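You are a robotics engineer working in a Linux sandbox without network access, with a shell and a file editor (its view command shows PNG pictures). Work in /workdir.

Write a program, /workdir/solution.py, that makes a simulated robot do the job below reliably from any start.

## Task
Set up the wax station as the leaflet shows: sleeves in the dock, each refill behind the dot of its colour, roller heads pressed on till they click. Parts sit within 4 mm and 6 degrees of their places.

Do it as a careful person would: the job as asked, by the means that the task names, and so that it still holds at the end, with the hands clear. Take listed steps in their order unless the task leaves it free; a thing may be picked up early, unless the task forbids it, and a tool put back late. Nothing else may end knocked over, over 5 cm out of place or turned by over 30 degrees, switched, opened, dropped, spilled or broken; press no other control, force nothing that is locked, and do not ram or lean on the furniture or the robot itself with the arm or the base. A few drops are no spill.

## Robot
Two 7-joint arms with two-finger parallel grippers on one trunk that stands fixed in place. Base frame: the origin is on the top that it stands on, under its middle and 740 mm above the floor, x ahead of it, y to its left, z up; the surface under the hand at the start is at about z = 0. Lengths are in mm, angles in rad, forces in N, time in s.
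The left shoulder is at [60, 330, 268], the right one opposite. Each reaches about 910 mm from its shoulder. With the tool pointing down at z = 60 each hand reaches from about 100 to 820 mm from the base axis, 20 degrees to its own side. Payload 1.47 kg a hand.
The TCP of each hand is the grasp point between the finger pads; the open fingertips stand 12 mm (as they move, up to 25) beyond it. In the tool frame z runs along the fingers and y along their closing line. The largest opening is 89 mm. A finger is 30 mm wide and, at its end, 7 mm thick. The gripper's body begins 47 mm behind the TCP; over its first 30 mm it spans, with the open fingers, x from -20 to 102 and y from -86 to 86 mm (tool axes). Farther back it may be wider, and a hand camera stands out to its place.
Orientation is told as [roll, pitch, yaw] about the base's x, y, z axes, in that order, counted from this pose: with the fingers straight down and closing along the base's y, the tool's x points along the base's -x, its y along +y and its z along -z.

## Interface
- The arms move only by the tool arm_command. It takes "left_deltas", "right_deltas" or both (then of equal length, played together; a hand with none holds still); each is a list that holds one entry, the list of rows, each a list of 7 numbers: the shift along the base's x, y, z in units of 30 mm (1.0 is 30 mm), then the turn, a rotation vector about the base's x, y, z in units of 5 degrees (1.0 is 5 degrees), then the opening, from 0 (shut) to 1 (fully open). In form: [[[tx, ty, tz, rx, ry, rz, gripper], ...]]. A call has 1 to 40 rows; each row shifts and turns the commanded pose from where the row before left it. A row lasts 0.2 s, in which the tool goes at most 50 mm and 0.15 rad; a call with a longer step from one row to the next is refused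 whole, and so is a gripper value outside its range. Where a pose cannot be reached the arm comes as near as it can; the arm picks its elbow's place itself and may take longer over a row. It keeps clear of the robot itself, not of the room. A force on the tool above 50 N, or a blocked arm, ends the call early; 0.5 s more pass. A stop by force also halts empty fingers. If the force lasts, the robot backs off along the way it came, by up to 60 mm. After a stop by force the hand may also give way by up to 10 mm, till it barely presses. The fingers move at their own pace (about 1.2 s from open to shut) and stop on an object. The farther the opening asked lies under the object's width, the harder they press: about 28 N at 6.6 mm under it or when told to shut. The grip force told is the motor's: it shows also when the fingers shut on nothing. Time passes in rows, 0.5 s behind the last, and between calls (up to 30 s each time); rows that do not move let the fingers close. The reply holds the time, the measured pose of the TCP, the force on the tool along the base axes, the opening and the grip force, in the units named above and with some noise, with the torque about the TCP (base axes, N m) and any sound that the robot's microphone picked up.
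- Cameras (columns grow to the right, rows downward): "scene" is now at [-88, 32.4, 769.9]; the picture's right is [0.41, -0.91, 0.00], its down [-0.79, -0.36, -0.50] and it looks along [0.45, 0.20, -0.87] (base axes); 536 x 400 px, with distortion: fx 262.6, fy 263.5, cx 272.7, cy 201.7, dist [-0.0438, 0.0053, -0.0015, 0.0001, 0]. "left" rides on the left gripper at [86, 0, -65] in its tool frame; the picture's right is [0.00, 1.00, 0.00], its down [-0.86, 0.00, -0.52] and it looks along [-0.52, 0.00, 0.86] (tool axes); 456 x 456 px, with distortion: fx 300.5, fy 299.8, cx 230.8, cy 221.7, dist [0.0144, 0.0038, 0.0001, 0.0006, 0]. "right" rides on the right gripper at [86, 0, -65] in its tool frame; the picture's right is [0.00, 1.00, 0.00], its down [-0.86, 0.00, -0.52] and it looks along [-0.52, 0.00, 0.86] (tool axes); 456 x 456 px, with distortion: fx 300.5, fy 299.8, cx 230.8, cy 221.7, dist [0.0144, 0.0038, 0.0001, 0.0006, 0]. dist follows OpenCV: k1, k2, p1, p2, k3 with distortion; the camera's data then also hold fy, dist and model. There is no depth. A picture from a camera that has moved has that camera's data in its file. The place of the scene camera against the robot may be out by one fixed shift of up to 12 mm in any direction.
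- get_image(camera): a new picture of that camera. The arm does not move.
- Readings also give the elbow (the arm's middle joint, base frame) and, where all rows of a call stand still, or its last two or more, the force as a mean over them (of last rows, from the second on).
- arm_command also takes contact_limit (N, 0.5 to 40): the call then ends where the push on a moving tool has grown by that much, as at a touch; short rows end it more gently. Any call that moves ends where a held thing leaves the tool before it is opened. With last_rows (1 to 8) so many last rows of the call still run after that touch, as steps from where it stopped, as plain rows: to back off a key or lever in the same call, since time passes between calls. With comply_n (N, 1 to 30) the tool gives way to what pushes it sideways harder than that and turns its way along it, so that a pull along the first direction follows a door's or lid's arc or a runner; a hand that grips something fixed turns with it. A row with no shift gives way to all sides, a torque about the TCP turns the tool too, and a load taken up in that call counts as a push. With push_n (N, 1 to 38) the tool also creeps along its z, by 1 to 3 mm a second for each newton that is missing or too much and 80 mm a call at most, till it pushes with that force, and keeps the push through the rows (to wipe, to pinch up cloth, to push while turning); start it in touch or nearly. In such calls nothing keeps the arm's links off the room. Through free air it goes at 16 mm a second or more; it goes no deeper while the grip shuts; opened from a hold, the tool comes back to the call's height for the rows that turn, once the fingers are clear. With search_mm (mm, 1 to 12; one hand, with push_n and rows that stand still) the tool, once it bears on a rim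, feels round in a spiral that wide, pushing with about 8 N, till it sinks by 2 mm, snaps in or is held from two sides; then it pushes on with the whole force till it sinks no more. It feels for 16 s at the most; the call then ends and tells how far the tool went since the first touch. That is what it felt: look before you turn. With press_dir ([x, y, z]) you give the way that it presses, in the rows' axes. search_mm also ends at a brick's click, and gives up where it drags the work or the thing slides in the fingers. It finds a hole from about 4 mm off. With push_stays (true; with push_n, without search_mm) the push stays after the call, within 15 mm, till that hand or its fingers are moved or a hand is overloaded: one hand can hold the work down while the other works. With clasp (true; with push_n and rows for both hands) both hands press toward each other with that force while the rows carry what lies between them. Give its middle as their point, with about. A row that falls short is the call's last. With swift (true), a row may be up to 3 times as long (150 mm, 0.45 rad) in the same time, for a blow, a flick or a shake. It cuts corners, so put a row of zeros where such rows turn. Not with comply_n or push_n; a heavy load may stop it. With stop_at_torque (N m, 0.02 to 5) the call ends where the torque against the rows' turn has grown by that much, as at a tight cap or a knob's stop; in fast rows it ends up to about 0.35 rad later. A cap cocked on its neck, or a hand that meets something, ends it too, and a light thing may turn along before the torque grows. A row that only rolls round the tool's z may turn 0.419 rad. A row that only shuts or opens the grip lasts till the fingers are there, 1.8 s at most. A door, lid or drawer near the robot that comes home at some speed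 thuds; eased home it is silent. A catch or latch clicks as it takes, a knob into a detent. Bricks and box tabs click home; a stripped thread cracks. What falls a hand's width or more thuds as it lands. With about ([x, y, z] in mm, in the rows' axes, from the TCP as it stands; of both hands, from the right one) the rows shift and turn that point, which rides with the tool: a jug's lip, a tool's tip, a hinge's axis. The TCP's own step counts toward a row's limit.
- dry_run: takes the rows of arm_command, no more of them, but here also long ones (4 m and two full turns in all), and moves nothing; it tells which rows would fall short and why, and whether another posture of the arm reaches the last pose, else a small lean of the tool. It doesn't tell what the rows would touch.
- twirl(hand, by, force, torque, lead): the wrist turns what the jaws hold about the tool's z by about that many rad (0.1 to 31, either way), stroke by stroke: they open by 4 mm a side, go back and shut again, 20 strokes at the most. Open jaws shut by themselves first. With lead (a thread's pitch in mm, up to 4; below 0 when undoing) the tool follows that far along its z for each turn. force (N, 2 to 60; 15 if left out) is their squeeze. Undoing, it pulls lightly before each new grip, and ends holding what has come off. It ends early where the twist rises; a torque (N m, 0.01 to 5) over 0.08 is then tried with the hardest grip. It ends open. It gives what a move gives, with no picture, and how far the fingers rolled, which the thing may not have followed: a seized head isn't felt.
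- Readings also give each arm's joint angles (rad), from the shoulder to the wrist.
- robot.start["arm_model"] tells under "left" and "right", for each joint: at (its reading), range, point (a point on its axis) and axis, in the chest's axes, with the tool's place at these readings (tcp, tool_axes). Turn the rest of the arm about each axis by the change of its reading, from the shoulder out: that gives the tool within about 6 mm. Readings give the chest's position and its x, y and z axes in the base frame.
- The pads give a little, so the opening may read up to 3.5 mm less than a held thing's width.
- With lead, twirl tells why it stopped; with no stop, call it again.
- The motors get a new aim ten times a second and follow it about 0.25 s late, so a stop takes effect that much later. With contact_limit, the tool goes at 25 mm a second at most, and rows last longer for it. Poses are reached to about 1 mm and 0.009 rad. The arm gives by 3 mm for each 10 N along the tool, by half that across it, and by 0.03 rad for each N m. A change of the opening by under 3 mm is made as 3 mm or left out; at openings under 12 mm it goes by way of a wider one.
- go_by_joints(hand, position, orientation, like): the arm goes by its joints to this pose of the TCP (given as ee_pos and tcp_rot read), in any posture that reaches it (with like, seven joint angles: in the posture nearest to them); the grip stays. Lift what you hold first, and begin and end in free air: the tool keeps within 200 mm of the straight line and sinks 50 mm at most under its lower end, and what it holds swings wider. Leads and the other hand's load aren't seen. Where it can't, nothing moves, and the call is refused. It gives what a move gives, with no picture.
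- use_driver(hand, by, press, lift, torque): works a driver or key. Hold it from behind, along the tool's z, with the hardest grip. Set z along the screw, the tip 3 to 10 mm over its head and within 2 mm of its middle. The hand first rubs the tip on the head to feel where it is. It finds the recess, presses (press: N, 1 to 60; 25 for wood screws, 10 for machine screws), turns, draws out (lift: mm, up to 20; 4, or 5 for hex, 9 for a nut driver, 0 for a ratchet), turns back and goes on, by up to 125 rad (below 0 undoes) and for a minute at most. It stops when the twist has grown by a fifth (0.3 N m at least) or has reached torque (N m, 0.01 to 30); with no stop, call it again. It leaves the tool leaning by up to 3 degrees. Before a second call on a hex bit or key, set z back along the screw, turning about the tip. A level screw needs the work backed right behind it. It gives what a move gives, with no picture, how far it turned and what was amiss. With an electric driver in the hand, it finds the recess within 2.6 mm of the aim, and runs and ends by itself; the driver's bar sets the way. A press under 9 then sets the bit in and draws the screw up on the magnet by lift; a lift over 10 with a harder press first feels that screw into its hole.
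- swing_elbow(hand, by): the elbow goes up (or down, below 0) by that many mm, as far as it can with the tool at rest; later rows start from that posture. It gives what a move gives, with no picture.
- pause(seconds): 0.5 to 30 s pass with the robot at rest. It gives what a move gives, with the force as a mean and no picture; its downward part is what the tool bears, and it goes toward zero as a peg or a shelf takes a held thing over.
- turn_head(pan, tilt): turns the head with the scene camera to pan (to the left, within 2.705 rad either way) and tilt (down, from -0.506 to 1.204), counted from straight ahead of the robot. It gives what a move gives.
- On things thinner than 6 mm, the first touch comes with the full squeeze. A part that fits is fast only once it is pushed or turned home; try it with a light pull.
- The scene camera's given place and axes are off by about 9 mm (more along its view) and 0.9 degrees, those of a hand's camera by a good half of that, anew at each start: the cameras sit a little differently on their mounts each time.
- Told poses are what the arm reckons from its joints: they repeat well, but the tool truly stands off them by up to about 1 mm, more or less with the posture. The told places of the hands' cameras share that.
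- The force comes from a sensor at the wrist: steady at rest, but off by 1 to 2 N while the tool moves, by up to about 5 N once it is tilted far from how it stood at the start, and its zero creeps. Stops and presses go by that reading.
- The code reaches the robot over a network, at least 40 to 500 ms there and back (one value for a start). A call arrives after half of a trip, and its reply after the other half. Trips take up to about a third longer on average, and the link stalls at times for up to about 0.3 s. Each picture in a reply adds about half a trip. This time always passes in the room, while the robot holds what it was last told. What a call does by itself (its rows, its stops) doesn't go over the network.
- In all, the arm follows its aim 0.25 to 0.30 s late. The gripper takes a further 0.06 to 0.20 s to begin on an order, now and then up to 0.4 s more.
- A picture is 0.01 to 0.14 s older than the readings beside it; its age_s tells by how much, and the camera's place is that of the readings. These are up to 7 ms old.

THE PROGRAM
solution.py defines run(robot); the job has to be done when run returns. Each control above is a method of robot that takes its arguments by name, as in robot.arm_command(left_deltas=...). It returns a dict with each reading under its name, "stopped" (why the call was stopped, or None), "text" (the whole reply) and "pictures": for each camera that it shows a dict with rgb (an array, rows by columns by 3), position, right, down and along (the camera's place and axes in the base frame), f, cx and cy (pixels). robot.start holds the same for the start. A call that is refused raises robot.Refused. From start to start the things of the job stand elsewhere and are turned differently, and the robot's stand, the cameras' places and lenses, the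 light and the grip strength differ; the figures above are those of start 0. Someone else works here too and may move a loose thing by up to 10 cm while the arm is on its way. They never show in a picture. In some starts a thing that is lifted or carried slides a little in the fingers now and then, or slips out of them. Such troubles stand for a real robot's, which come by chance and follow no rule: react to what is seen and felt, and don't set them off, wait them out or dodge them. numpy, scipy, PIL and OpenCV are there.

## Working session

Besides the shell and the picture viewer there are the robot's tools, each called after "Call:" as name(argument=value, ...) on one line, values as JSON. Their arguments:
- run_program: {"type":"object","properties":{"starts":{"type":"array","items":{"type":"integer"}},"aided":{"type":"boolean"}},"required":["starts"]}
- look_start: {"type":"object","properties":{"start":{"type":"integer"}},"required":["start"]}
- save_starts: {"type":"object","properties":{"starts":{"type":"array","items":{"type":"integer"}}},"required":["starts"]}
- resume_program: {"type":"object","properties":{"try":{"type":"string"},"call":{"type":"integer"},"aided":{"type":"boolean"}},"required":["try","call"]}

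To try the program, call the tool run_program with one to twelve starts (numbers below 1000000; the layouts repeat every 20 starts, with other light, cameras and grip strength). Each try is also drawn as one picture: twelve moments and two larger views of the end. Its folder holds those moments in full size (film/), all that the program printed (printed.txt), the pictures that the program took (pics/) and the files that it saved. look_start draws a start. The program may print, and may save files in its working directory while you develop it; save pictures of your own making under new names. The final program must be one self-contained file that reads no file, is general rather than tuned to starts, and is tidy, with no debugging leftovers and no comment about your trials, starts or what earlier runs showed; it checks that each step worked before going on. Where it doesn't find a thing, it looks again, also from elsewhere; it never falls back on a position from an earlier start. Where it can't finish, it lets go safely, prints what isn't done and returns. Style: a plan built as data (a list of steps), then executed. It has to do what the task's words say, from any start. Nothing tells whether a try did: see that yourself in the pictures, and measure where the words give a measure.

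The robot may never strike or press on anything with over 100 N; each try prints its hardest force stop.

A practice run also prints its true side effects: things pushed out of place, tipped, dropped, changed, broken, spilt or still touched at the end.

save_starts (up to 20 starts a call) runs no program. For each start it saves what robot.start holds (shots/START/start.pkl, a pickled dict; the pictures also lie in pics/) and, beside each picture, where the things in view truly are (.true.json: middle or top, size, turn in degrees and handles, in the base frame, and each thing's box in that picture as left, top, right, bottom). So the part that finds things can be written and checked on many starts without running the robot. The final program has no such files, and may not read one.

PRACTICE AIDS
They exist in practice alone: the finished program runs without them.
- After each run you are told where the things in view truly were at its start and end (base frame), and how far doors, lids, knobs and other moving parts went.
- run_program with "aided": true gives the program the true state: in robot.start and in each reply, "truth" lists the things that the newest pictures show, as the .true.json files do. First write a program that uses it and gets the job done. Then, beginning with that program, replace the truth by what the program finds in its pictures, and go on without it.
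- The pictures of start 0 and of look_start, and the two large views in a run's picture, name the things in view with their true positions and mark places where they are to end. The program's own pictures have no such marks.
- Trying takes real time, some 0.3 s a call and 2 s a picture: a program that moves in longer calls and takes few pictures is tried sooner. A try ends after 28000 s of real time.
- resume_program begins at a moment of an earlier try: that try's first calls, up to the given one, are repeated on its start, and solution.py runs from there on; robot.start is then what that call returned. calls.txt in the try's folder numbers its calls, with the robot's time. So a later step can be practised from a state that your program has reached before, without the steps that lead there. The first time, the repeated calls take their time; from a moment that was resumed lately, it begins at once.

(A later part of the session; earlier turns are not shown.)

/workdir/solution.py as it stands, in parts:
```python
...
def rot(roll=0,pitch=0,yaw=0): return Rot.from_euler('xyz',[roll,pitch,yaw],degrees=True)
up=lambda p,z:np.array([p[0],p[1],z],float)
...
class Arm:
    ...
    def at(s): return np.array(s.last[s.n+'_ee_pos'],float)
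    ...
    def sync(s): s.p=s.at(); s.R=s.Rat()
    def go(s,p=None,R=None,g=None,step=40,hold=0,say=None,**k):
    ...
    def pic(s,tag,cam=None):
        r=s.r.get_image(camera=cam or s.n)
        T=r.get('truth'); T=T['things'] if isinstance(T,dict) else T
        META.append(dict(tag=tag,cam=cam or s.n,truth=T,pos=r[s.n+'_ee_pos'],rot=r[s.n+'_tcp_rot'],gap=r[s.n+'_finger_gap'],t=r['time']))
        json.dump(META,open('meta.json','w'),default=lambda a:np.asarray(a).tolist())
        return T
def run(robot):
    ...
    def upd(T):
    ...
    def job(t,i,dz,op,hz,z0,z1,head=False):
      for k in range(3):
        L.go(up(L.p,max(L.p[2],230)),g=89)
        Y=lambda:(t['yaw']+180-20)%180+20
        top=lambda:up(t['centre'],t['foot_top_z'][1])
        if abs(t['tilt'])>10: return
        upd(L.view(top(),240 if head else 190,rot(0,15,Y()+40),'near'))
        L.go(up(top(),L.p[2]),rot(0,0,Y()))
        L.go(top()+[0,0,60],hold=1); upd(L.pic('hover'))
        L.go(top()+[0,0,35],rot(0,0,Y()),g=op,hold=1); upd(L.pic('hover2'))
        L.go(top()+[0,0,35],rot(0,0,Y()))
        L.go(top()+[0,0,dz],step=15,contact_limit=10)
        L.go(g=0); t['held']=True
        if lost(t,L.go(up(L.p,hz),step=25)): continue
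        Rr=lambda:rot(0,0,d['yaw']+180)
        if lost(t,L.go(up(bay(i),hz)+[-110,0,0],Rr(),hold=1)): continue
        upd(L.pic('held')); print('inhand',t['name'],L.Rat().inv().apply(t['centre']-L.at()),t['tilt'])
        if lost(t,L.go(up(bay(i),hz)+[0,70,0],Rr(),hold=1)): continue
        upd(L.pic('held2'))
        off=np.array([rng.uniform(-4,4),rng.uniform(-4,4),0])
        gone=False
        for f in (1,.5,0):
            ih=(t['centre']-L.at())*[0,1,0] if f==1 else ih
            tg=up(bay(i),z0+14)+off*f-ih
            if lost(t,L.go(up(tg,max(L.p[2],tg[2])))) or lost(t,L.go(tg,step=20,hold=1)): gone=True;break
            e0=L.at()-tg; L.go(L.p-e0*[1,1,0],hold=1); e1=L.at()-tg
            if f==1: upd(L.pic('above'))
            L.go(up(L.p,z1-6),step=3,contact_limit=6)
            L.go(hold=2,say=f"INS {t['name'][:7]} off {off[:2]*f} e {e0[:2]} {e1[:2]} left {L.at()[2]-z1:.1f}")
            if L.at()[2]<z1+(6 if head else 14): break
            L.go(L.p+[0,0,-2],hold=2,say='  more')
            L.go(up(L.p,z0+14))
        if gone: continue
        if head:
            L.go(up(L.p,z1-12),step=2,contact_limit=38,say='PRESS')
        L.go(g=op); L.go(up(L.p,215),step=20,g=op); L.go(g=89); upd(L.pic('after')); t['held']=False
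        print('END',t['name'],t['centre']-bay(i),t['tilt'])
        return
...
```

Call:
run_program(starts=[0,1,2,3,4,6,7,8,9,10,11,12], aided=true)

```text
start 0: the program crashed; ended at 11 s after 5 calls; force stops 0; side effects: none; picture: runs/005_start0/film.png
truly, at the start (base frame, mm): wax heater dock middle [366.0, 193.0, 23.0], turned -73.0 degrees; heater sleeve middle [307.0, 586.0, 56.0], turned -101.0 degrees; honey wax refill middle [360.0, -90.0, 66.0], turned -90.0 degrees; heater sleeve middle [304.0, 477.0, 56.0], turned -95.0 degrees; aloe wax refill middle [360.0, -162.0, 66.0], turned -90.0 degrees; heater sleeve middle [320.0, 382.0, 56.0], turned -90.0 degrees; berry wax refill middle [360.0, -18.0, 66.0], turned -90.0 degrees; roller head middle [280.0, -10.0, 21.0], turned -90.0 degrees; roller head middle [280.0, -90.0, 21.0], turned -90.0 degrees; roller head middle [280.0, -170.0, 21.0], turned -90.0 degrees; wax refill board middle [320.0, -90.0, 15.0], turned -90.0 degrees; wax station leaflet middle [572.0, 220.0, 133.0], turned -93.0 degrees
truly, at the end (base frame, mm): wax heater dock middle [366.0, 193.0, 23.0], turned -73.0 degrees; heater sleeve middle [307.0, 586.0, 56.0], turned -101.0 degrees; honey wax refill middle [360.0, -90.0, 66.0], turned -90.0 degrees; heater sleeve middle [304.0, 477.0, 56.0], turned -95.0 degrees; aloe wax refill middle [360.0, -162.0, 66.0], turned -90.0 degrees; heater sleeve middle [320.0, 382.0, 56.0], turned -90.0 degrees; berry wax refill middle [360.0, -18.0, 66.0], turned -90.0 degrees; roller head middle [280.0, -10.0, 21.0], turned -90.0 degrees; roller head middle [280.0, -90.0, 21.0], turned -90.0 degrees; roller head middle [280.0, -170.0, 21.0], turned -90.0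 degrees; wax refill board middle [320.0, -90.0, 15.0], turned -90.0 degrees
Traceback (most recent call last):
  File "solution.py", line 63, in run
    L.cam([320,y,440],rot(0,25,90)); upd(L.pic('survey'))
                                         ~~~~~^^^^^^^^^^
  File "solution.py", line 42, in pic
    META.append(dict(tag=tag,cam=cam or s.n,truth=T,pos=r[s.n+'_ee_pos'],rot=r[s.n+'_tcp_rot'],gap=r[s.n+'_finger_gap'],t=r['time']))
                                                        ~^^^^^^^^^^^^^^^
KeyError: 'left_ee_pos'

start 1: the program crashed; ended at 8 s after 5 calls; force stops 0; side effects: none; picture: runs/005_start1/film.png
truly, at the start (base frame, mm): wax heater dock middle [383.0, 78.0, 23.0], turned -101.0 degrees; heater sleeve middle [320.0, 458.0, 56.0], turned -90.0 degrees; honey wax refill middle [364.0, -201.0, 66.0], turned -90.0 degrees; heater sleeve middle [325.0, 361.0, 56.0], turned -147.0 degrees; aloe wax refill middle [365.0, -273.0, 66.0], turned -90.0 degrees; heater sleeve middle [320.0, 282.0, 56.0], turned -90.0 degrees; berry wax refill middle [364.0, -129.0, 66.0], turned -90.0 degrees; roller head middle [284.0, -122.0, 21.0], turned -90.0 degrees; roller head middle [274.0, -197.0, 21.0], turned -172.0 degrees; roller head middle [291.0, -259.0, 21.0], turned -116.0 degrees; wax station leaflet middle [588.0, 74.0, 133.0], turned -91.0 degrees; wax refill board middle [324.0, -202.0, 15.0], turned -90.0 degrees
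truly, at the end (base frame, mm): wax heater dock middle [383.0, 78.0, 23.0], turned -101.0 degrees; heater sleeve middle [320.0, 458.0, 56.0], turned -90.0 degrees; honey wax refill middle [364.0, -201.0, 66.0], turned -90.0 degrees; heater sleeve middle [325.0, 361.0, 56.0], turned -147.0 degrees; aloe wax refill middle [365.0, -273.0, 66.0], turned -90.0 degrees; heater sleeve middle [320.0, 282.0, 56.0], turned -90.0 degrees; berry wax refill middle [364.0, -129.0, 66.0], turned -90.0 degrees; roller head middle [284.0, -122.0, 21.0], turned -90.0 degrees; roller head middle [274.0, -197.0, 21.0], turned -172.0 degrees; roller head middle [291.0, -259.0, 21.0], turned -116.0 degrees; wax refill board middle [324.0, -202.0, 15.0], turned -90.0 degrees; wax station leaflet middle [588.0, 74.0, 133.0], turned -91.0 degrees
Traceback (most recent call last):
  File "solution.py", line 63, in run
    L.cam([320,y,440],rot(0,25,90)); upd(L.pic('survey'))
                                         ~~~~~^^^^^^^^^^
  File "solution.py", line 42, in pic
    META.append(dict(tag=tag,cam=cam or s.n,truth=T,pos=r[s.n+'_ee_pos'],rot=r[s.n+'_tcp_rot'],gap=r[s.n+'_finger_gap'],t=r['time']))
                                                        ~^^^^^^^^^^^^^^^
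KeyError: 'left_ee_pos'

start 2: the program crashed; ended at 8 s after 5 calls; force stops 0; side effects: none; picture: runs/005_start2/film.png
truly, at the start (base frame, mm): wax heater dock middle [349.0, 135.0, 23.0], turned -91.0 degrees; heater sleeve middle [308.0, 540.0, 56.0], turned 38.0 degrees; honey wax refill middle [360.0, -140.0, 66.0], turned -90.0 degrees; heater sleeve middle [320.0, 420.0, 56.0], turned -90.0 degrees; aloe wax refill middle [360.0, -212.0, 66.0], turned -90.0 degrees; heater sleeve middle [320.0, 332.0, 56.0], turned -90.0 degrees; berry wax refill middle [360.0, -68.0, 66.0], turned -90.0 degrees; roller head middle [280.0, -60.0, 21.0], turned -90.0 degrees; roller head middle [280.0, -140.0, 21.0], turned -90.0 degrees; roller head middle [298.0, -235.0, 21.0], turned 76.0 degrees; wax station leaflet middle [582.0, 129.0, 133.0], turned -92.0 degrees; wax refill board middle [320.0, -140.0, 15.0], turned -90.0 degrees
truly, at the end (base frame, mm): wax heater dock middle [349.0, 135.0, 23.0], turned -91.0 degrees; heater sleeve middle [308.0, 540.0, 56.0], turned 38.0 degrees; honey wax refill middle [360.0, -140.0, 66.0], turned -90.0 degrees; heater sleeve middle [320.0, 420.0, 56.0], turned -90.0 degrees; aloe wax refill middle [360.0, -212.0, 66.0], turned -90.0 degrees; heater sleeve middle [320.0, 332.0, 56.0], turned -90.0 degrees; berry wax refill middle [360.0, -68.0, 66.0], turned -90.0 degrees; roller head middle [280.0, -60.0, 21.0], turned -90.0 degrees; roller head middle [280.0, -140.0, 21.0], turned -90.0 degrees; roller head middle [298.0, -235.0, 21.0], turned 76.0 degrees; wax refill board middle [320.0, -140.0, 15.0], turned -90.0 degrees; wax station leaflet middle [582.0, 129.0, 133.0], turned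 -92.0 degrees
Traceback (most recent call last):
  File "solution.py", line 63, in run
    L.cam([320,y,440],rot(0,25,90)); upd(L.pic('survey'))
                                         ~~~~~^^^^^^^^^^
  File "solution.py", line 42, in pic
    META.append(dict(tag=tag,cam=cam or s.n,truth=T,pos=r[s.n+'_ee_pos'],rot=r[s.n+'_tcp_rot'],gap=r[s.n+'_finger_gap'],t=r['time']))
                                                        ~^^^^^^^^^^^^^^^
KeyError: 'left_ee_pos'

start 3: the program crashed; ended at 11 s after 5 calls; force stops 0; side effects: none; picture: runs/005_start3/film.png
truly, at the start (base frame, mm): wax heater dock middle [335.0, 175.0, 23.0], turned -79.0 degrees; heater sleeve middle [306.0, 563.0, 56.0], turned 151.0 degrees; honey wax refill middle [369.0, -100.0, 66.0], turned -85.0 degrees; heater sleeve middle [320.0, 470.0, 56.0], turned -90.0 degrees; aloe wax refill middle [375.0, -172.0, 66.0], turned -85.0 degrees; heater sleeve middle [317.0, 369.0, 56.0], turned 11.0 degrees; berry wax refill middle [363.0, -29.0, 66.0], turned -85.0 degrees; roller head middle [282.0, -28.0, 21.0], turned -85.0 degrees; roller head middle [289.0, -107.0, 21.0], turned -85.0 degrees; roller head middle [296.0, -187.0, 21.0], turned -85.0 degrees; wax station leaflet middle [558.0, 188.0, 133.0], turned -91.0 degrees; wax refill board middle [329.0, -104.0, 15.0], turned -85.0 degrees
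truly, at the end (base frame, mm): wax heater dock middle [335.0, 175.0, 23.0], turned -79.0 degrees; heater sleeve middle [306.0, 563.0, 56.0], turned 151.0 degrees; honey wax refill middle [369.0, -100.0, 66.0], turned -85.0 degrees; heater sleeve middle [320.0, 470.0, 56.0], turned -90.0 degrees; aloe wax refill middle [375.0, -172.0, 66.0], turned -85.0 degrees; heater sleeve middle [317.0, 369.0, 56.0], turned 11.0 degrees; berry wax refill middle [363.0, -29.0, 66.0], turned -85.0 degrees; roller head middle [282.0, -28.0, 21.0], turned -85.0 degrees; roller head middle [289.0, -107.0, 21.0], turned -85.0 degrees; roller head middle [296.0, -187.0, 21.0], turned -85.0 degrees; wax refill board middle [329.0, -104.0, 15.0], turned -85.0 degrees
Traceback (most recent call last):
  File "solution.py", line 63, in run
    L.cam([320,y,440],rot(0,25,90)); upd(L.pic('survey'))
                                         ~~~~~^^^^^^^^^^
  File "solution.py", line 42, in pic
    META.append(dict(tag=tag,cam=cam or s.n,truth=T,pos=r[s.n+'_ee_pos'],rot=r[s.n+'_tcp_rot'],gap=r[s.n+'_finger_gap'],t=r['time']))
                                                        ~^^^^^^^^^^^^^^^
KeyError: 'left_ee_pos'

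start 4: the program crashed; ended at 9 s after 5 calls; force stops 0; side effects: none; picture: runs/005_start4/film.png
truly, at the start (base frame, mm): wax heater dock middle [383.0, 184.0, 23.0], turned -95.0 degrees; heater sleeve middle [295.0, 554.0, 56.0], turned -76.0 degrees; honey wax refill middle [360.0, -90.0, 66.0], turned -90.0 degrees; heater sleeve middle [326.0, 484.0, 56.0], turned 12.0 degrees; aloe wax refill middle [360.0, -162.0, 66.0], turned -90.0 degrees; heater sleeve middle [337.0, 383.0, 56.0], turned -76.0 degrees; berry wax refill middle [360.0, -18.0, 66.0], turned -90.0 degrees; roller head middle [280.0, -10.0, 21.0], turned -90.0 degrees; roller head middle [280.0, -90.0, 21.0], turned -90.0 degrees; roller head middle [280.0, -170.0, 21.0], turned -90.0 degrees; wax station leaflet middle [567.0, 144.0, 133.0], turned -89.0 degrees; wax refill board middle [320.0, -90.0, 15.0], turned -90.0 degrees; heater sleeve board middle [316.0, 469.0, 3.0], turned -76.0 degrees
truly, at the end (base frame, mm): wax heater dock middle [383.0, 184.0, 23.0], turned -95.0 degrees; heater sleeve middle [295.0, 554.0, 56.0], turned -76.0 degrees; honey wax refill middle [360.0, -90.0, 66.0], turned -90.0 degrees; heater sleeve middle [326.0, 484.0, 56.0], turned 12.0 degrees; aloe wax refill middle [360.0, -162.0, 66.0], turned -90.0 degrees; heater sleeve middle [337.0, 383.0, 56.0], turned -76.0 degrees; berry wax refill middle [360.0, -18.0, 66.0], turned -90.0 degrees; roller head middle [280.0, -10.0, 21.0], turned -90.0 degrees; roller head middle [280.0, -90.0, 21.0], turned -90.0 degrees; roller head middle [280.0, -170.0, 21.0], turned -90.0 degrees; wax refill board middle [320.0, -90.0, 15.0], turned -90.0 degrees; wax station leaflet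 middle [567.0, 144.0, 133.0], turned -89.0 degrees
Traceback (most recent call last):
  File "solution.py", line 63, in run
    L.cam([320,y,440],rot(0,25,90)); upd(L.pic('survey'))
                                         ~~~~~^^^^^^^^^^
  File "solution.py", line 42, in pic
    META.append(dict(tag=tag,cam=cam or s.n,truth=T,pos=r[s.n+'_ee_pos'],rot=r[s.n+'_tcp_rot'],gap=r[s.n+'_finger_gap'],t=r['time']))
                                                        ~^^^^^^^^^^^^^^^
KeyError: 'left_ee_pos'

start 6: the program crashed; ended at 11 s after 5 calls; force stops 0; side effects: none; picture: runs/005_start6/film.png
truly, at the start (base frame, mm): wax heater dock middle [399.0, 136.0, 23.0], turned -94.0 degrees; heater sleeve middle [320.0, 508.0, 56.0], turned -90.0 degrees; honey wax refill middle [360.0, -140.0, 66.0], turned -90.0 degrees; heater sleeve middle [301.0, 410.0, 56.0], turned 75.0 degrees; aloe wax refill middle [360.0, -212.0, 66.0], turned -90.0 degrees; heater sleeve middle [320.0, 332.0, 56.0], turned -90.0 degrees; berry wax refill middle [360.0, -68.0, 66.0], turned -90.0 degrees; roller head middle [280.0, -60.0, 21.0], turned -90.0 degrees; roller head middle [269.0, -130.0, 21.0], turned 2.0 degrees; roller head middle [280.0, -220.0, 21.0], turned -90.0 degrees; wax station leaflet middle [567.0, 108.0, 133.0], turned -90.0 degrees; wax refill board middle [320.0, -140.0, 15.0], turned -90.0 degrees; heater sleeve board middle [320.0, 420.0, 3.0], turned -90.0 degrees
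truly, at the end (base frame, mm): wax heater dock middle [399.0, 136.0, 23.0], turned -94.0 degrees; heater sleeve middle [320.0, 508.0, 56.0], turned -90.0 degrees; honey wax refill middle [360.0, -140.0, 66.0], turned -90.0 degrees; heater sleeve middle [301.0, 410.0, 56.0], turned 75.0 degrees; aloe wax refill middle [360.0, -212.0, 66.0], turned -90.0 degrees; heater sleeve middle [320.0, 332.0, 56.0], turned -90.0 degrees; berry wax refill middle [360.0, -68.0, 66.0], turned -90.0 degrees; roller head middle [280.0, -60.0, 21.0], turned -90.0 degrees; roller head middle [269.0, -130.0, 21.0], turned 2.0 degrees; roller head middle [280.0, -220.0, 21.0], turned -90.0 degrees; wax refill board middle [320.0, -140.0, 15.0], turned -90.0 degrees; wax station leaflet middle [567.0, 108.0, 133.0], turned -90.0 degrees
Traceback (most recent call last):
  File "solution.py", line 63, in run
    L.cam([320,y,440],rot(0,25,90)); upd(L.pic('survey'))
                                         ~~~~~^^^^^^^^^^
  File "solution.py", line 42, in pic
    META.append(dict(tag=tag,cam=cam or s.n,truth=T,pos=r[s.n+'_ee_pos'],rot=r[s.n+'_tcp_rot'],gap=r[s.n+'_finger_gap'],t=r['time']))
                                                        ~^^^^^^^^^^^^^^^
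KeyError: 'left_ee_pos'

start 7: the program crashed; ended at 9 s after 5 calls; force stops 0; side effects: none; picture: runs/005_start7/film.png
truly, at the start (base frame, mm): wax heater dock middle [346.0, 184.0, 23.0], turned -85.0 degrees; heater sleeve middle [305.0, 549.0, 56.0], turned 5.0 degrees; honey wax refill middle [360.0, -90.0, 66.0], turned -90.0 degrees; heater sleeve middle [320.0, 470.0, 56.0], turned -90.0 degrees; aloe wax refill middle [360.0, -162.0, 66.0], turned -90.0 degrees; heater sleeve middle [321.0, 362.0, 56.0], turned 105.0 degrees; berry wax refill middle [360.0, -18.0, 66.0], turned -90.0 degrees; roller head middle [280.0, -10.0, 21.0], turned -90.0 degrees; roller head middle [291.0, -86.0, 21.0], turned 85.0 degrees; roller head middle [280.0, -170.0, 21.0], turned -90.0 degrees; wax station leaflet middle [530.0, 174.0, 133.0], turned -92.0 degrees; wax refill board middle [320.0, -90.0, 15.0], turned -90.0 degrees; heater sleeve board middle [320.0, 470.0, 3.0], turned -90.0 degrees
truly, at the end (base frame, mm): wax heater dock middle [346.0, 184.0, 23.0], turned -85.0 degrees; heater sleeve middle [305.0, 549.0, 56.0], turned 5.0 degrees; honey wax refill middle [360.0, -90.0, 66.0], turned -90.0 degrees; heater sleeve middle [320.0, 470.0, 56.0], turned -90.0 degrees; aloe wax refill middle [360.0, -162.0, 66.0], turned -90.0 degrees; heater sleeve middle [321.0, 362.0, 56.0], turned 105.0 degrees; berry wax refill middle [360.0, -18.0, 66.0], turned -90.0 degrees; roller head middle [280.0, -10.0, 21.0], turned -90.0 degrees; roller head middle [291.0, -86.0, 21.0], turned 85.0 degrees; roller head middle [280.0, -170.0, 21.0], turned -90.0 degrees; wax refill board middle [320.0, -90.0, 15.0], turned -90.0 degrees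; wax station leaflet middle [530.0, 174.0, 133.0], turned -92.0 degrees
Traceback (most recent call last):
  File "solution.py", line 63, in run
    L.cam([320,y,440],rot(0,25,90)); upd(L.pic('survey'))
                                         ~~~~~^^^^^^^^^^
  File "solution.py", line 42, in pic
    META.append(dict(tag=tag,cam=cam or s.n,truth=T,pos=r[s.n+'_ee_pos'],rot=r[s.n+'_tcp_rot'],gap=r[s.n+'_finger_gap'],t=r['time']))
                                                        ~^^^^^^^^^^^^^^^
KeyError: 'left_ee_pos'

start 8: the program crashed; ended at 10 s after 5 calls; force stops 0; side effects: none; picture: runs/005_start8/film.png
truly, at the start (base frame, mm): wax heater dock middle [338.0, 187.0, 23.0], turned -89.0 degrees; heater sleeve middle [305.0, 568.0, 56.0], turned -89.0 degrees; honey wax refill middle [360.0, -90.0, 66.0], turned -90.0 degrees; heater sleeve middle [321.0, 489.0, 56.0], turned -95.0 degrees; aloe wax refill middle [360.0, -162.0, 66.0], turned -90.0 degrees; heater sleeve middle [306.0, 380.0, 56.0], turned -129.0 degrees; berry wax refill middle [360.0, -18.0, 66.0], turned -90.0 degrees; roller head middle [280.0, -10.0, 21.0], turned -90.0 degrees; roller head middle [280.0, -90.0, 21.0], turned -90.0 degrees; roller head middle [280.0, -170.0, 21.0], turned -90.0 degrees; wax station leaflet middle [551.0, 250.0, 133.0], turned -94.0 degrees; wax refill board middle [320.0, -90.0, 15.0], turned -90.0 degrees; heater sleeve board middle [306.0, 480.0, 3.0], turned -89.0 degrees
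truly, at the end (base frame, mm): wax heater dock middle [338.0, 187.0, 23.0], turned -89.0 degrees; heater sleeve middle [305.0, 568.0, 56.0], turned -89.0 degrees; honey wax refill middle [360.0, -90.0, 66.0], turned -90.0 degrees; heater sleeve middle [321.0, 489.0, 56.0], turned -95.0 degrees; aloe wax refill middle [360.0, -162.0, 66.0], turned -90.0 degrees; heater sleeve middle [306.0, 380.0, 56.0], turned -129.0 degrees; berry wax refill middle [360.0, -18.0, 66.0], turned -90.0 degrees; roller head middle [280.0, -10.0, 21.0], turned -90.0 degrees; roller head middle [280.0, -90.0, 21.0], turned -90.0 degrees; roller head middle [280.0, -170.0, 21.0], turned -90.0 degrees; wax refill board middle [320.0, -90.0, 15.0], turned -90.0 degrees
Traceback (most recent call last):
  File "solution.py", line 63, in run
    L.cam([320,y,440],rot(0,25,90)); upd(L.pic('survey'))
                                         ~~~~~^^^^^^^^^^
  File "solution.py", line 42, in pic
    META.append(dict(tag=tag,cam=cam or s.n,truth=T,pos=r[s.n+'_ee_pos'],rot=r[s.n+'_tcp_rot'],gap=r[s.n+'_finger_gap'],t=r['time']))
                                                        ~^^^^^^^^^^^^^^^
KeyError: 'left_ee_pos'

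start 9: the program crashed; ended at 9 s after 5 calls; force stops 0; side effects: none; picture: runs/005_start9/film.png
truly, at the start (base frame, mm): wax heater dock middle [331.0, 192.0, 23.0], turned -96.0 degrees; heater sleeve middle [316.0, 562.0, 56.0], turned -88.0 degrees; honey wax refill middle [360.0, -90.0, 66.0], turned -90.0 degrees; heater sleeve middle [302.0, 484.0, 56.0], turned 170.0 degrees; aloe wax refill middle [360.0, -162.0, 66.0], turned -90.0 degrees; heater sleeve middle [323.0, 386.0, 56.0], turned -88.0 degrees; berry wax refill middle [360.0, -18.0, 66.0], turned -90.0 degrees; roller head middle [280.0, -10.0, 21.0], turned -90.0 degrees; roller head middle [280.0, -90.0, 21.0], turned -90.0 degrees; roller head middle [280.0, -170.0, 21.0], turned -90.0 degrees; wax station leaflet middle [543.0, 267.0, 133.0], turned -97.0 degrees; wax refill board middle [320.0, -90.0, 15.0], turned -90.0 degrees; heater sleeve board middle [320.0, 474.0, 3.0], turned -88.0 degrees
truly, at the end (base frame, mm): wax heater dock middle [331.0, 192.0, 23.0], turned -96.0 degrees; heater sleeve middle [316.0, 562.0, 56.0], turned -88.0 degrees; honey wax refill middle [360.0, -90.0, 66.0], turned -90.0 degrees; heater sleeve middle [302.0, 484.0, 56.0], turned 170.0 degrees; aloe wax refill middle [360.0, -162.0, 66.0], turned -90.0 degrees; heater sleeve middle [323.0, 386.0, 56.0], turned -88.0 degrees; berry wax refill middle [360.0, -18.0, 66.0], turned -90.0 degrees; roller head middle [280.0, -10.0, 21.0], turned -90.0 degrees; roller head middle [280.0, -90.0, 21.0], turned -90.0 degrees; roller head middle [280.0, -170.0, 21.0], turned -90.0 degrees; wax refill board middle [320.0, -90.0, 15.0], turned -90.0 degrees
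Traceback (most recent call last):
  File "solution.py", line 63, in run
    L.cam([320,y,440],rot(0,25,90)); upd(L.pic('survey'))
                                         ~~~~~^^^^^^^^^^
  File "solution.py", line 42, in pic
    META.append(dict(tag=tag,cam=cam or s.n,truth=T,pos=r[s.n+'_ee_pos'],rot=r[s.n+'_tcp_rot'],gap=r[s.n+'_finger_gap'],t=r['time']))
                                                        ~^^^^^^^^^^^^^^^
KeyError: 'left_ee_pos'

start 10: the program crashed; ended at 9 s after 5 calls; force stops 0; side effects: none; picture: runs/005_start10/film.png
truly, at the start (base frame, mm): wax heater dock middle [381.0, 188.0, 23.0], turned -86.0 degrees; heater sleeve middle [313.0, 569.0, 56.0], turned -94.0 degrees; honey wax refill middle [360.0, -90.0, 66.0], turned -90.0 degrees; heater sleeve middle [327.0, 491.0, 56.0], turned -166.0 degrees; aloe wax refill middle [360.0, -162.0, 66.0], turned -90.0 degrees; heater sleeve middle [296.0, 406.0, 56.0], turned -130.0 degrees; berry wax refill middle [360.0, -18.0, 66.0], turned -90.0 degrees; roller head middle [280.0, -10.0, 21.0], turned -90.0 degrees; roller head middle [280.0, -90.0, 21.0], turned -90.0 degrees; roller head middle [295.0, -189.0, 21.0], turned -179.0 degrees; wax station leaflet middle [561.0, 188.0, 133.0], turned -91.0 degrees; wax refill board middle [320.0, -90.0, 15.0], turned -90.0 degrees
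truly, at the end (base frame, mm): wax heater dock middle [381.0, 188.0, 23.0], turned -86.0 degrees; heater sleeve middle [313.0, 569.0, 56.0], turned -94.0 degrees; honey wax refill middle [360.0, -90.0, 66.0], turned -90.0 degrees; heater sleeve middle [327.0, 491.0, 56.0], turned -166.0 degrees; aloe wax refill middle [360.0, -162.0, 66.0], turned -90.0 degrees; heater sleeve middle [296.0, 406.0, 56.0], turned -130.0 degrees; berry wax refill middle [360.0, -18.0, 66.0], turned -90.0 degrees; roller head middle [280.0, -10.0, 21.0], turned -90.0 degrees; roller head middle [280.0, -90.0, 21.0], turned -90.0 degrees; roller head middle [295.0, -189.0, 21.0], turned -179.0 degrees; wax refill board middle [320.0, -90.0, 15.0], turned -90.0 degrees
Traceback (most recent call last):
  File "solution.py", line 63, in run
    L.cam([320,y,440],rot(0,25,90)); upd(L.pic('survey'))
                                         ~~~~~^^^^^^^^^^
  File "solution.py", line 42, in pic
    META.append(dict(tag=tag,cam=cam or s.n,truth=T,pos=r[s.n+'_ee_pos'],rot=r[s.n+'_tcp_rot'],gap=r[s.n+'_finger_gap'],t=r['time']))
                                                        ~^^^^^^^^^^^^^^^
KeyError: 'left_ee_pos'

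start 11: the program crashed; ended at 9 s after 5 calls; force stops 0; side effects: none; picture: runs/005_start11/film.png
truly, at the start (base frame, mm): wax heater dock middle [371.0, 192.0, 23.0], turned -109.0 degrees; heater sleeve middle [320.0, 558.0, 56.0], turned -90.0 degrees; honey wax refill middle [374.0, -93.0, 66.0], turned -85.0 degrees; heater sleeve middle [320.0, 470.0, 56.0], turned -90.0 degrees; aloe wax refill middle [381.0, -165.0, 66.0], turned -85.0 degrees; heater sleeve middle [300.0, 373.0, 56.0], turned -157.0 degrees; berry wax refill middle [368.0, -22.0, 66.0], turned -85.0 degrees; roller head middle [287.0, -21.0, 21.0], turned -85.0 degrees; roller head middle [295.0, -101.0, 21.0], turned -85.0 degrees; roller head middle [302.0, -180.0, 21.0], turned -85.0 degrees; wax station leaflet middle [580.0, 188.0, 133.0], turned -92.0 degrees; wax refill board middle [335.0, -97.0, 15.0], turned -85.0 degrees; heater sleeve board middle [320.0, 470.0, 3.0], turned -90.0 degrees
truly, at the end (base frame, mm): wax heater dock middle [371.0, 192.0, 23.0], turned -109.0 degrees; heater sleeve middle [320.0, 558.0, 56.0], turned -90.0 degrees; honey wax refill middle [374.0, -93.0, 66.0], turned -85.0 degrees; heater sleeve middle [320.0, 470.0, 56.0], turned -90.0 degrees; aloe wax refill middle [381.0, -165.0, 66.0], turned -85.0 degrees; heater sleeve middle [300.0, 373.0, 56.0], turned -157.0 degrees; berry wax refill middle [368.0, -22.0, 66.0], turned -85.0 degrees; roller head middle [287.0, -21.0, 21.0], turned -85.0 degrees; roller head middle [295.0, -101.0, 21.0], turned -85.0 degrees; roller head middle [302.0, -180.0, 21.0], turned -85.0 degrees; wax refill board middle [335.0, -97.0, 15.0], turned -85.0 degrees
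Traceback (most recent call last):
  File "solution.py", line 63, in run
    L.cam([320,y,440],rot(0,25,90)); upd(L.pic('survey'))
                                         ~~~~~^^^^^^^^^^
  File "solution.py", line 42, in pic
    META.append(dict(tag=tag,cam=cam or s.n,truth=T,pos=r[s.n+'_ee_pos'],rot=r[s.n+'_tcp_rot'],gap=r[s.n+'_finger_gap'],t=r['time']))
                                                        ~^^^^^^^^^^^^^^^
KeyError: 'left_ee_pos'

start 12: the program crashed; ended at 10 s after 5 calls; force stops 0; side effects: none; picture: runs/005_start12/film.png
truly, at the start (base frame, mm): wax heater dock middle [358.0, 201.0, 23.0], turned -87.0 degrees; heater sleeve middle [320.0, 558.0, 56.0], turned -90.0 degrees; honey wax refill middle [360.0, -90.0, 66.0], turned -90.0 degrees; heater sleeve middle [331.0, 475.0, 56.0], turned 176.0 degrees; aloe wax refill middle [360.0, -162.0, 66.0], turned -90.0 degrees; heater sleeve middle [327.0, 397.0, 56.0], turned 43.0 degrees; berry wax refill middle [360.0, -18.0, 66.0], turned -90.0 degrees; roller head middle [280.0, -10.0, 21.0], turned -90.0 degrees; roller head middle [280.0, -90.0, 21.0], turned -90.0 degrees; roller head middle [280.0, -170.0, 21.0], turned -90.0 degrees; wax station leaflet middle [566.0, 240.0, 133.0], turned -91.0 degrees; wax refill board middle [320.0, -90.0, 15.0], turned -90.0 degrees; heater sleeve board middle [320.0, 470.0, 3.0], turned -90.0 degrees
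truly, at the end (base frame, mm): wax heater dock middle [358.0, 201.0, 23.0], turned -87.0 degrees; heater sleeve middle [320.0, 558.0, 56.0], turned -90.0 degrees; honey wax refill middle [360.0, -90.0, 66.0], turned -90.0 degrees; heater sleeve middle [331.0, 475.0, 56.0], turned 176.0 degrees; aloe wax refill middle [360.0, -162.0, 66.0], turned -90.0 degrees; heater sleeve middle [327.0, 397.0, 56.0], turned 43.0 degrees; berry wax refill middle [360.0, -18.0, 66.0], turned -90.0 degrees; roller head middle [280.0, -10.0, 21.0], turned -90.0 degrees; roller head middle [280.0, -90.0, 21.0], turned -90.0 degrees; roller head middle [280.0, -170.0, 21.0], turned -90.0 degrees; wax refill board middle [320.0, -90.0, 15.0], turned -90.0 degrees
Traceback (most recent call last):
  File "solution.py", line 63, in run
    L.cam([320,y,440],rot(0,25,90)); upd(L.pic('survey'))
                                         ~~~~~^^^^^^^^^^
  File "solution.py", line 42, in pic
    META.append(dict(tag=tag,cam=cam or s.n,truth=T,pos=r[s.n+'_ee_pos'],rot=r[s.n+'_tcp_rot'],gap=r[s.n+'_finger_gap'],t=r['time']))
                                                        ~^^^^^^^^^^^^^^^
KeyError: 'left_ee_pos'
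```

```bash
cd /workdir; rm -rf runs/005_*; for f in dev/base2.py solution.py; do sed -i "s/^        META.append(dict(tag=tag/        r=s.last\n        META.append(dict(tag=tag/; s/^META=\[\]/META=[]\nimport builtins\ndef print(*a):\n    with open('log.txt','a') as f: builtins.print(*a,file=f)/" $f; done
```

```text
(no output)
```

Call:
run_program(starts=[0], aided=true)

```text
start 0: the program ran to its end; ended at 558 s after 333 calls; force stops 0; side effects: none; picture: runs/006_start0/film.png
truly, at the start (base frame, mm): wax heater dock middle [366.0, 193.0, 23.0], turned -73.0 degrees; heater sleeve middle [307.0, 586.0, 56.0], turned -101.0 degrees; honey wax refill middle [360.0, -90.0, 66.0], turned -90.0 degrees; heater sleeve middle [304.0, 477.0, 56.0], turned -95.0 degrees; aloe wax refill middle [360.0, -162.0, 66.0], turned -90.0 degrees; heater sleeve middle [320.0, 382.0, 56.0], turned -90.0 degrees; berry wax refill middle [360.0, -18.0, 66.0], turned -90.0 degrees; roller head middle [280.0, -10.0, 21.0], turned -90.0 degrees; roller head middle [280.0, -90.0, 21.0], turned -90.0 degrees; roller head middle [280.0, -170.0, 21.0], turned -90.0 degrees; wax refill board middle [320.0, -90.0, 15.0], turned -90.0 degrees; wax station leaflet middle [572.0, 220.0, 133.0], turned -93.0 degrees
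truly, at the end (base frame, mm): wax heater dock middle [366.0, 193.0, 23.0], turned -73.0 degrees; heater sleeve middle [351.0, 270.0, 68.0], turned -73.0 degrees; honey wax refill middle [352.0, 269.0, 88.0], turned -73.0 degrees; heater sleeve middle [374.0, 195.0, 68.0], turned -73.0 degrees; aloe wax refill middle [375.0, 195.0, 88.0], turned -73.0 degrees; heater sleeve middle [397.0, 121.0, 68.0], turned -73.0 degrees; berry wax refill middle [398.0, 120.0, 88.0], turned -73.0 degrees; roller head middle [352.0, 269.0, 153.0], turned -73.0 degrees; roller head middle [375.0, 195.0, 153.0], turned -74.0 degrees; roller head middle [398.0, 120.0, 153.0], turned -73.0 degrees; wax station leaflet middle [572.0, 220.0, 133.0], turned -93.0 degrees; heater sleeve board middle [320.0, 470.0, 3.0], turned -90.0 degrees; wax refill board middle [320.0, -90.0, 15.0], turned -90.0 degrees
```

```bash
cd /workdir; ls runs/*; cat runs/006*/log.txt | sed 's/  */ /g; s/,//g'
```

```text
runs/002_start1:
pics

runs/003_start0:
calls.txt
film
film.png
pics
printed.txt
solution.py

runs/004_start5:
calls.txt
film
film.png
pics
printed.txt
solution.py

runs/006_start0:
calls.txt
film
film.png
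log.txt
meta.json
pics
printed.txt
solution.py
inhand heater sleeve [ 1.3 1. -41.9] 1
INS heater off [2. 3.7] e [ 2.5 -0.9] [-0.2 0.1] left 28.0 t 71.8 at [398.2 124.3 138. ] err [ 2.3 -1. 0. ] F [-0.6 -0.2 0.4] T [0.06 0.0 0.03] gap 38.1 27.5 
 more t 73.3 at [398.1 124.3 138. ] err [ 2.2 -1. 2. ] F [-1.2 -1. 4. ] T [0.1 0.04 0.03] gap 38.1 26.9 
INS heater off [1. 1.9] e [ 1.8 -0.9] [0.1 0.4] left 0.2 t 84.2 at [398.2 121.8 110.3] err [ 2.6 -1.6 0.1] F [ 1. -3. -0.2] T [-0.15 -0.08 0.03] gap 38.1 26.8 
END heater sleeve [ 0.5 1.3 68. ] 0
inhand heater sleeve [ 2.4 0.6 -41.1] 1
INS heater off [-2.2 2. ] e [ 3.2 -0.8] [ 0.1 -0.1] left 28.1 t 126.0 at [371.7 195.7 138.1] err [ 3.5 -1.3 0. ] F [-0.2 -0.2 0.2] T [-0.03 -0.01 0.0] gap 38.1 26.6 
 more t 127.6 at [371.9 195.7 138. ] err [ 3.7 -1.3 1.9] F [-0.6 0.5 2.6] T [-0.03 0.06 -0.02] gap 38.1 27.2 
INS heater off [-1.1 1. ] e [ 2.8 -0.5] [-0. -0.4] left 0.3 t 138.5 at [373.5 194.3 110.3] err [ 3.7 -1.4 0. ] F [ 2.5 1. -0.5] T [0.11 -0.19 0.05] gap 38.1 27.1 
END heater sleeve [-0.7 0.7 68. ] 0
inhand heater sleeve [ 1.4 0.4 -41.1] 0
INS heater off [-3.6 1.4] e [ 2. -1.2] [0.3 0.5] left 27.1 t 180.2 at [347.2 269.6 137. ] err [ 2. -1.9 -0.1] F [0.1 0.3 0.5] T [0.03 0.01 -0.01] gap 38.1 28.0 
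 more t 181.8 at [348.3 269.7 136.9] err [ 3.1 -1.8 1.8] F [-0.9 0.5 4.3] T [-0.08 0.1 -0.04] gap 38.1 28.1 
INS heater off [-1.8 0.7] e [ 1.5 -1.1] [ 0.3 -0.5] left -0.7 t 192.7 at [350.8 269.3 109.3] err [ 3.3 -1.4 0. ] F [ 2.3 1.3 -0.7] T [0.17 -0.24 0.04] gap 38.1 27.9 
END heater sleeve [-0.8 1.1 68. ] 0
inhand honey wax refill [ 0.3 1.6 -59.1] 2
INS honey w off [3.7 0.4] e [ 2.9 -1.2] [0.5 0. ] left 0.4 t 239.5 at [354.6 270.3 147.4] err [ 3. -1.3 0. ] F [-0.9 -0.4 0.2] T [0.07 0.01 0.0] gap 23.2 27.9 
END honey wax refill [ 0.2 0.1 88. ] 0
inhand aloe wax refill [ 1.2 0.7 -59.4] 1
INS aloe wa off [-2.2 3.3] e [ 2.8 -1.6] [ 0.4 -0.4] left 88.5 t 280.1 at [372.4 197.7 235.5] err [ 3.8 -1.5 0. ] F [-0.3 0.3 0. ] T [0.04 -0.01 0.01] gap 23.2 28.1 
 more t 281.8 at [372.3 197.4 235.3] err [ 3.7 -1.8 1.8] F [0.1 0.5 3.1] T [0.2 -0.07 -0.01] gap 23.2 27.9 
INS aloe wa off [-1.1 1.7] e [ 3.2 -1.4] [-0.3 0.3] left 0.4 t 296.6 at [373.1 195.8 147.4] err [ 3.8 -1.6 0. ] F [ 0. 0.2 -0.1] T [-0.05 -0.05 -0.01] gap 22.7 27.3 
END aloe wax refill [-1.7 1.7 88. ] 0
inhand berry wax refill [ 0.6 1.5 -58.4] 1
INS berry w off [3.1 0.1] e [ 3.5 -0.7] [ 0.5 -1. ] left -0.1 t 341.3 at [400. 120.3 146.9] err [ 3.9 -1.1 0. ] F [-0.4 0. 0.1] T [0.04 0.05 0.0] gap 23.2 28.3 
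END berry wax refill [ 0.5 -0.7 88. ] 0
inhand roller head [ -0. 1. -15.4] 0
INS roller off [-3.5 -1.3] e [ 3.5 -0.5] [-0.4 -0.3] left 8.1 t 381.7 at [347.6 268.3 175.1] err [ 3.7 -0.8 0. ] F [ 0. -0.1 0.3] T [0.05 0.02 0.0] gap 24.8 28.2 
 more t 383.2 at [348.1 268.3 175. ] err [ 4.2 -0.8 1.9] F [-0.8 0.3 3.8] T [0.12 0.03 0.02] gap 24.8 28.5 
INS roller off [-1.7 -0.7] e [ 3.7 -0.6] [0.1 0. ] left 7.9 t 392.5 at [349.7 269.1 175.1] err [ 4.3 -0.7 0.2] F [ 0.1 0.1 -0.1] T [-0.01 0.02 0.0] gap 24.8 28.2 
 more t 394.1 at [349.6 269.3 174.4] err [ 4.2 -0.5 1.5] F [1. 0.1 2.4] T [-0.02 0.02 0.02] gap 24.8 27.7 
INS roller off [-0. -0.] e [ 3.6 -0.1] [ 0.1 -0.5] left 6.6 t 403.3 at [351.4 269.2 173.6] err [ 4.1 -0.9 0. ] F [-0.2 0.6 0. ] T [0.01 0.06 -0.01] gap 24.8 27.8 
 more t 404.9 at [351.3 269.4 173.6] err [ 4. -0.7 2. ] F [0.1 0.4 3.3] T [0.02 0.02 0.0] gap 24.8 28.0 
PRESS t 410.4 at [353.5 269.1 167.1] err [ 6.2 -1. 12.1] F [-5.2 3.7 23.4] T [0.23 0.33 -0.03] gap 24.8 27.7 ['heard: snap']
END roller head [ 1.2 -0.9 153. ] 0
inhand roller head [ -0.9 0.3 -14.2] 0
INS roller off [ 2.6 -2.2] e [ 3.4 -0.2] [0.3 0.1] left 8.1 t 451.6 at [375.8 194.1 175. ] err [ 2.9 0.1 -0.1] F [0. 0. 0.1] T [0.03 0.02 0.01] gap 24.8 27.9 
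 more t 453.2 at [376.5 193.8 175. ] err [ 3.6 -0.2 1.9] F [-1.1 0.7 4. ] T [0.05 0.06 0.01] gap 24.8 27.7 
INS roller off [ 1.3 -1.1] e [3. 0.4] [ 1. -0.6] left 7.8 t 462.4 at [375.7 194.6 174.8] err [3.7 0.1 0. ] F [0. 0.2 0.3] T [-0.03 0.03 0.0] gap 24.8 28.1 
 more t 463.9 at [376.2 194.5 174.7] err [4.2 0. 1.9] F [-0.8 0.9 4.1] T [0.05 0.08 0.01] gap 24.8 27.9 
INS roller off [ 0. -0.] e [ 3.6 -0.4] [-0.7 0.6] left 5.5 t 473.2 at [373.1 195.8 172.5] err [ 3.1 -0.6 0. ] F [-0.5 0.5 -0.6] T [0.01 0.03 -0.01] gap 24.8 28.0 
PRESS t 475.9 at [376. 195.7 166.8] err [ 6. -0.7 11.8] F [-4.1 2.8 20.2] T [0.08 0.34 0.0] gap 24.8 28.2 ['heard: snap']
END roller head [ 1.3 -0.3 153. ] 0
inhand roller head [ 0.4 0.4 -16. ] 0
INS roller off [ 2. -0.4] e [3. 0.1] [ 0.5 -0. ] left 7.0 t 517.6 at [399. 121.1 174. ] err [ 3.6 -0.3 0. ] F [-0.4 -0.1 -1. ] T [0.02 0.01 0.01] gap 24.8 27.7 
 more t 519.1 at [399.1 121. 174. ] err [ 3.7 -0.4 2. ] F [-0.6 0.2 2.5] T [0.04 0.01 0.01] gap 24.8 28.1 
INS roller off [ 1. -0.2] e [3. 0.4] [-0.3 -0.3] left 7.2 t 528.5 at [397.6 121.2 174.2] err [ 3.2 -0.2 0. ] F [-0.3 0.3 -0.5] T [-0.02 0.01 0.0] gap 24.8 27.2 
 more t 530.0 at [397.8 121.2 174.2] err [ 3.4 -0.2 2. ] F [-0.2 0.6 2.6] T [-0.04 -0.02 0.02] gap 24.8 28.6 
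INS roller off [ 0. -0.] e [3. 0.3] [-0.3 -0.2] left 7.1 t 539.2 at [396.7 121.9 174.3] err [3.3 0.2 0.2] F [ 0.2 -0.2 0. ] T [-0.03 0.0 0.0] gap 24.8 27.9 
 more t 540.7 at [396.9 121.7 174.2] err [3.5 0. 2.1] F [0.2 0.8 4.3] T [0.07 0.01 0.0] gap 24.8 28.1 
PRESS t 546.3 at [399.5 120.5 167.8] err [ 6.1 -1.2 12.8] F [-5. 3.7 23.9] T [0.16 0.35 0.05] gap 24.8 28.0 ['heard: snap']
END roller head [ 1.5 -0.7 153. ] 0
```

```bash
cd /workdir; python3 - <<'EOF'
s=open('solution.py').read()
s=s.replace("off=np.array([rng.uniform(-4,4),rng.uniform(-4,4),0])","off=np.array([rng.uniform(-3,3),rng.uniform(-3,3),0])*(.8 if head else 1)")
s=s.replace("for f in (1,.5,0):","for f in (1,0):")
s=s.replace("L.go(up(L.p,z1-6),step=3,contact_limit=6)","L.go(up(L.p,z1-6),step=2 if head else 5,contact_limit=14 if head else 10)")
s=s.replace("L.go(hold=2,say=f\"INS","L.go(L.p+[0,0,-2],hold=2,say=f\"INS")
s=s.replace("            L.go(L.p+[0,0,-2],hold=2,say='  more')\n","")
s=s.replace("z1+(6 if head","z1+(6.5 if head")
s=s.replace("L.go(up(L.p,z1-12),step=2,contact_limit=38,say='PRESS')","L.go(up(L.p,z1-18),step=2,contact_limit=38,say='PRESS')")
s=s.replace("        L.go(g=op); L.go(up(L.p,215)","        L.go(up(L.p,L.at()[2])); L.go(g=op); L.sync(); L.go(up(L.p,215)")
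s=s.replace("        L.go(top()+[0,0,35],rot(0,0,Y()))\n","        L.sync(); L.go(top()+[0,0,35],rot(0,0,Y()))\n")
s=s.replace("        L.go(top()+[0,0,60],hold=1); upd(L.pic('hover'))\n        L.go(top()+[0,0,35],rot(0,0,Y()),g=op,hold=1); upd(L.pic('hover2'))","        L.go(top()+[0,0,45],rot(0,0,Y()),g=op+10,hold=1); upd(L.pic('hover'))")
s=s.replace("L.sync(); L.go(top()+[0,0,35],rot(0,0,Y()))","L.sync(); L.go(top()+[0,0,35],rot(0,0,Y()),g=op)")
s=s.replace("L.go(top()+[0,0,dz],step=15,contact_limit=10)","L.go(top()+[0,0,dz],step=10)")
open('solution.py','w').write(s)
compile(s,'s','exec')
EOF
```

```text
(no output)
```

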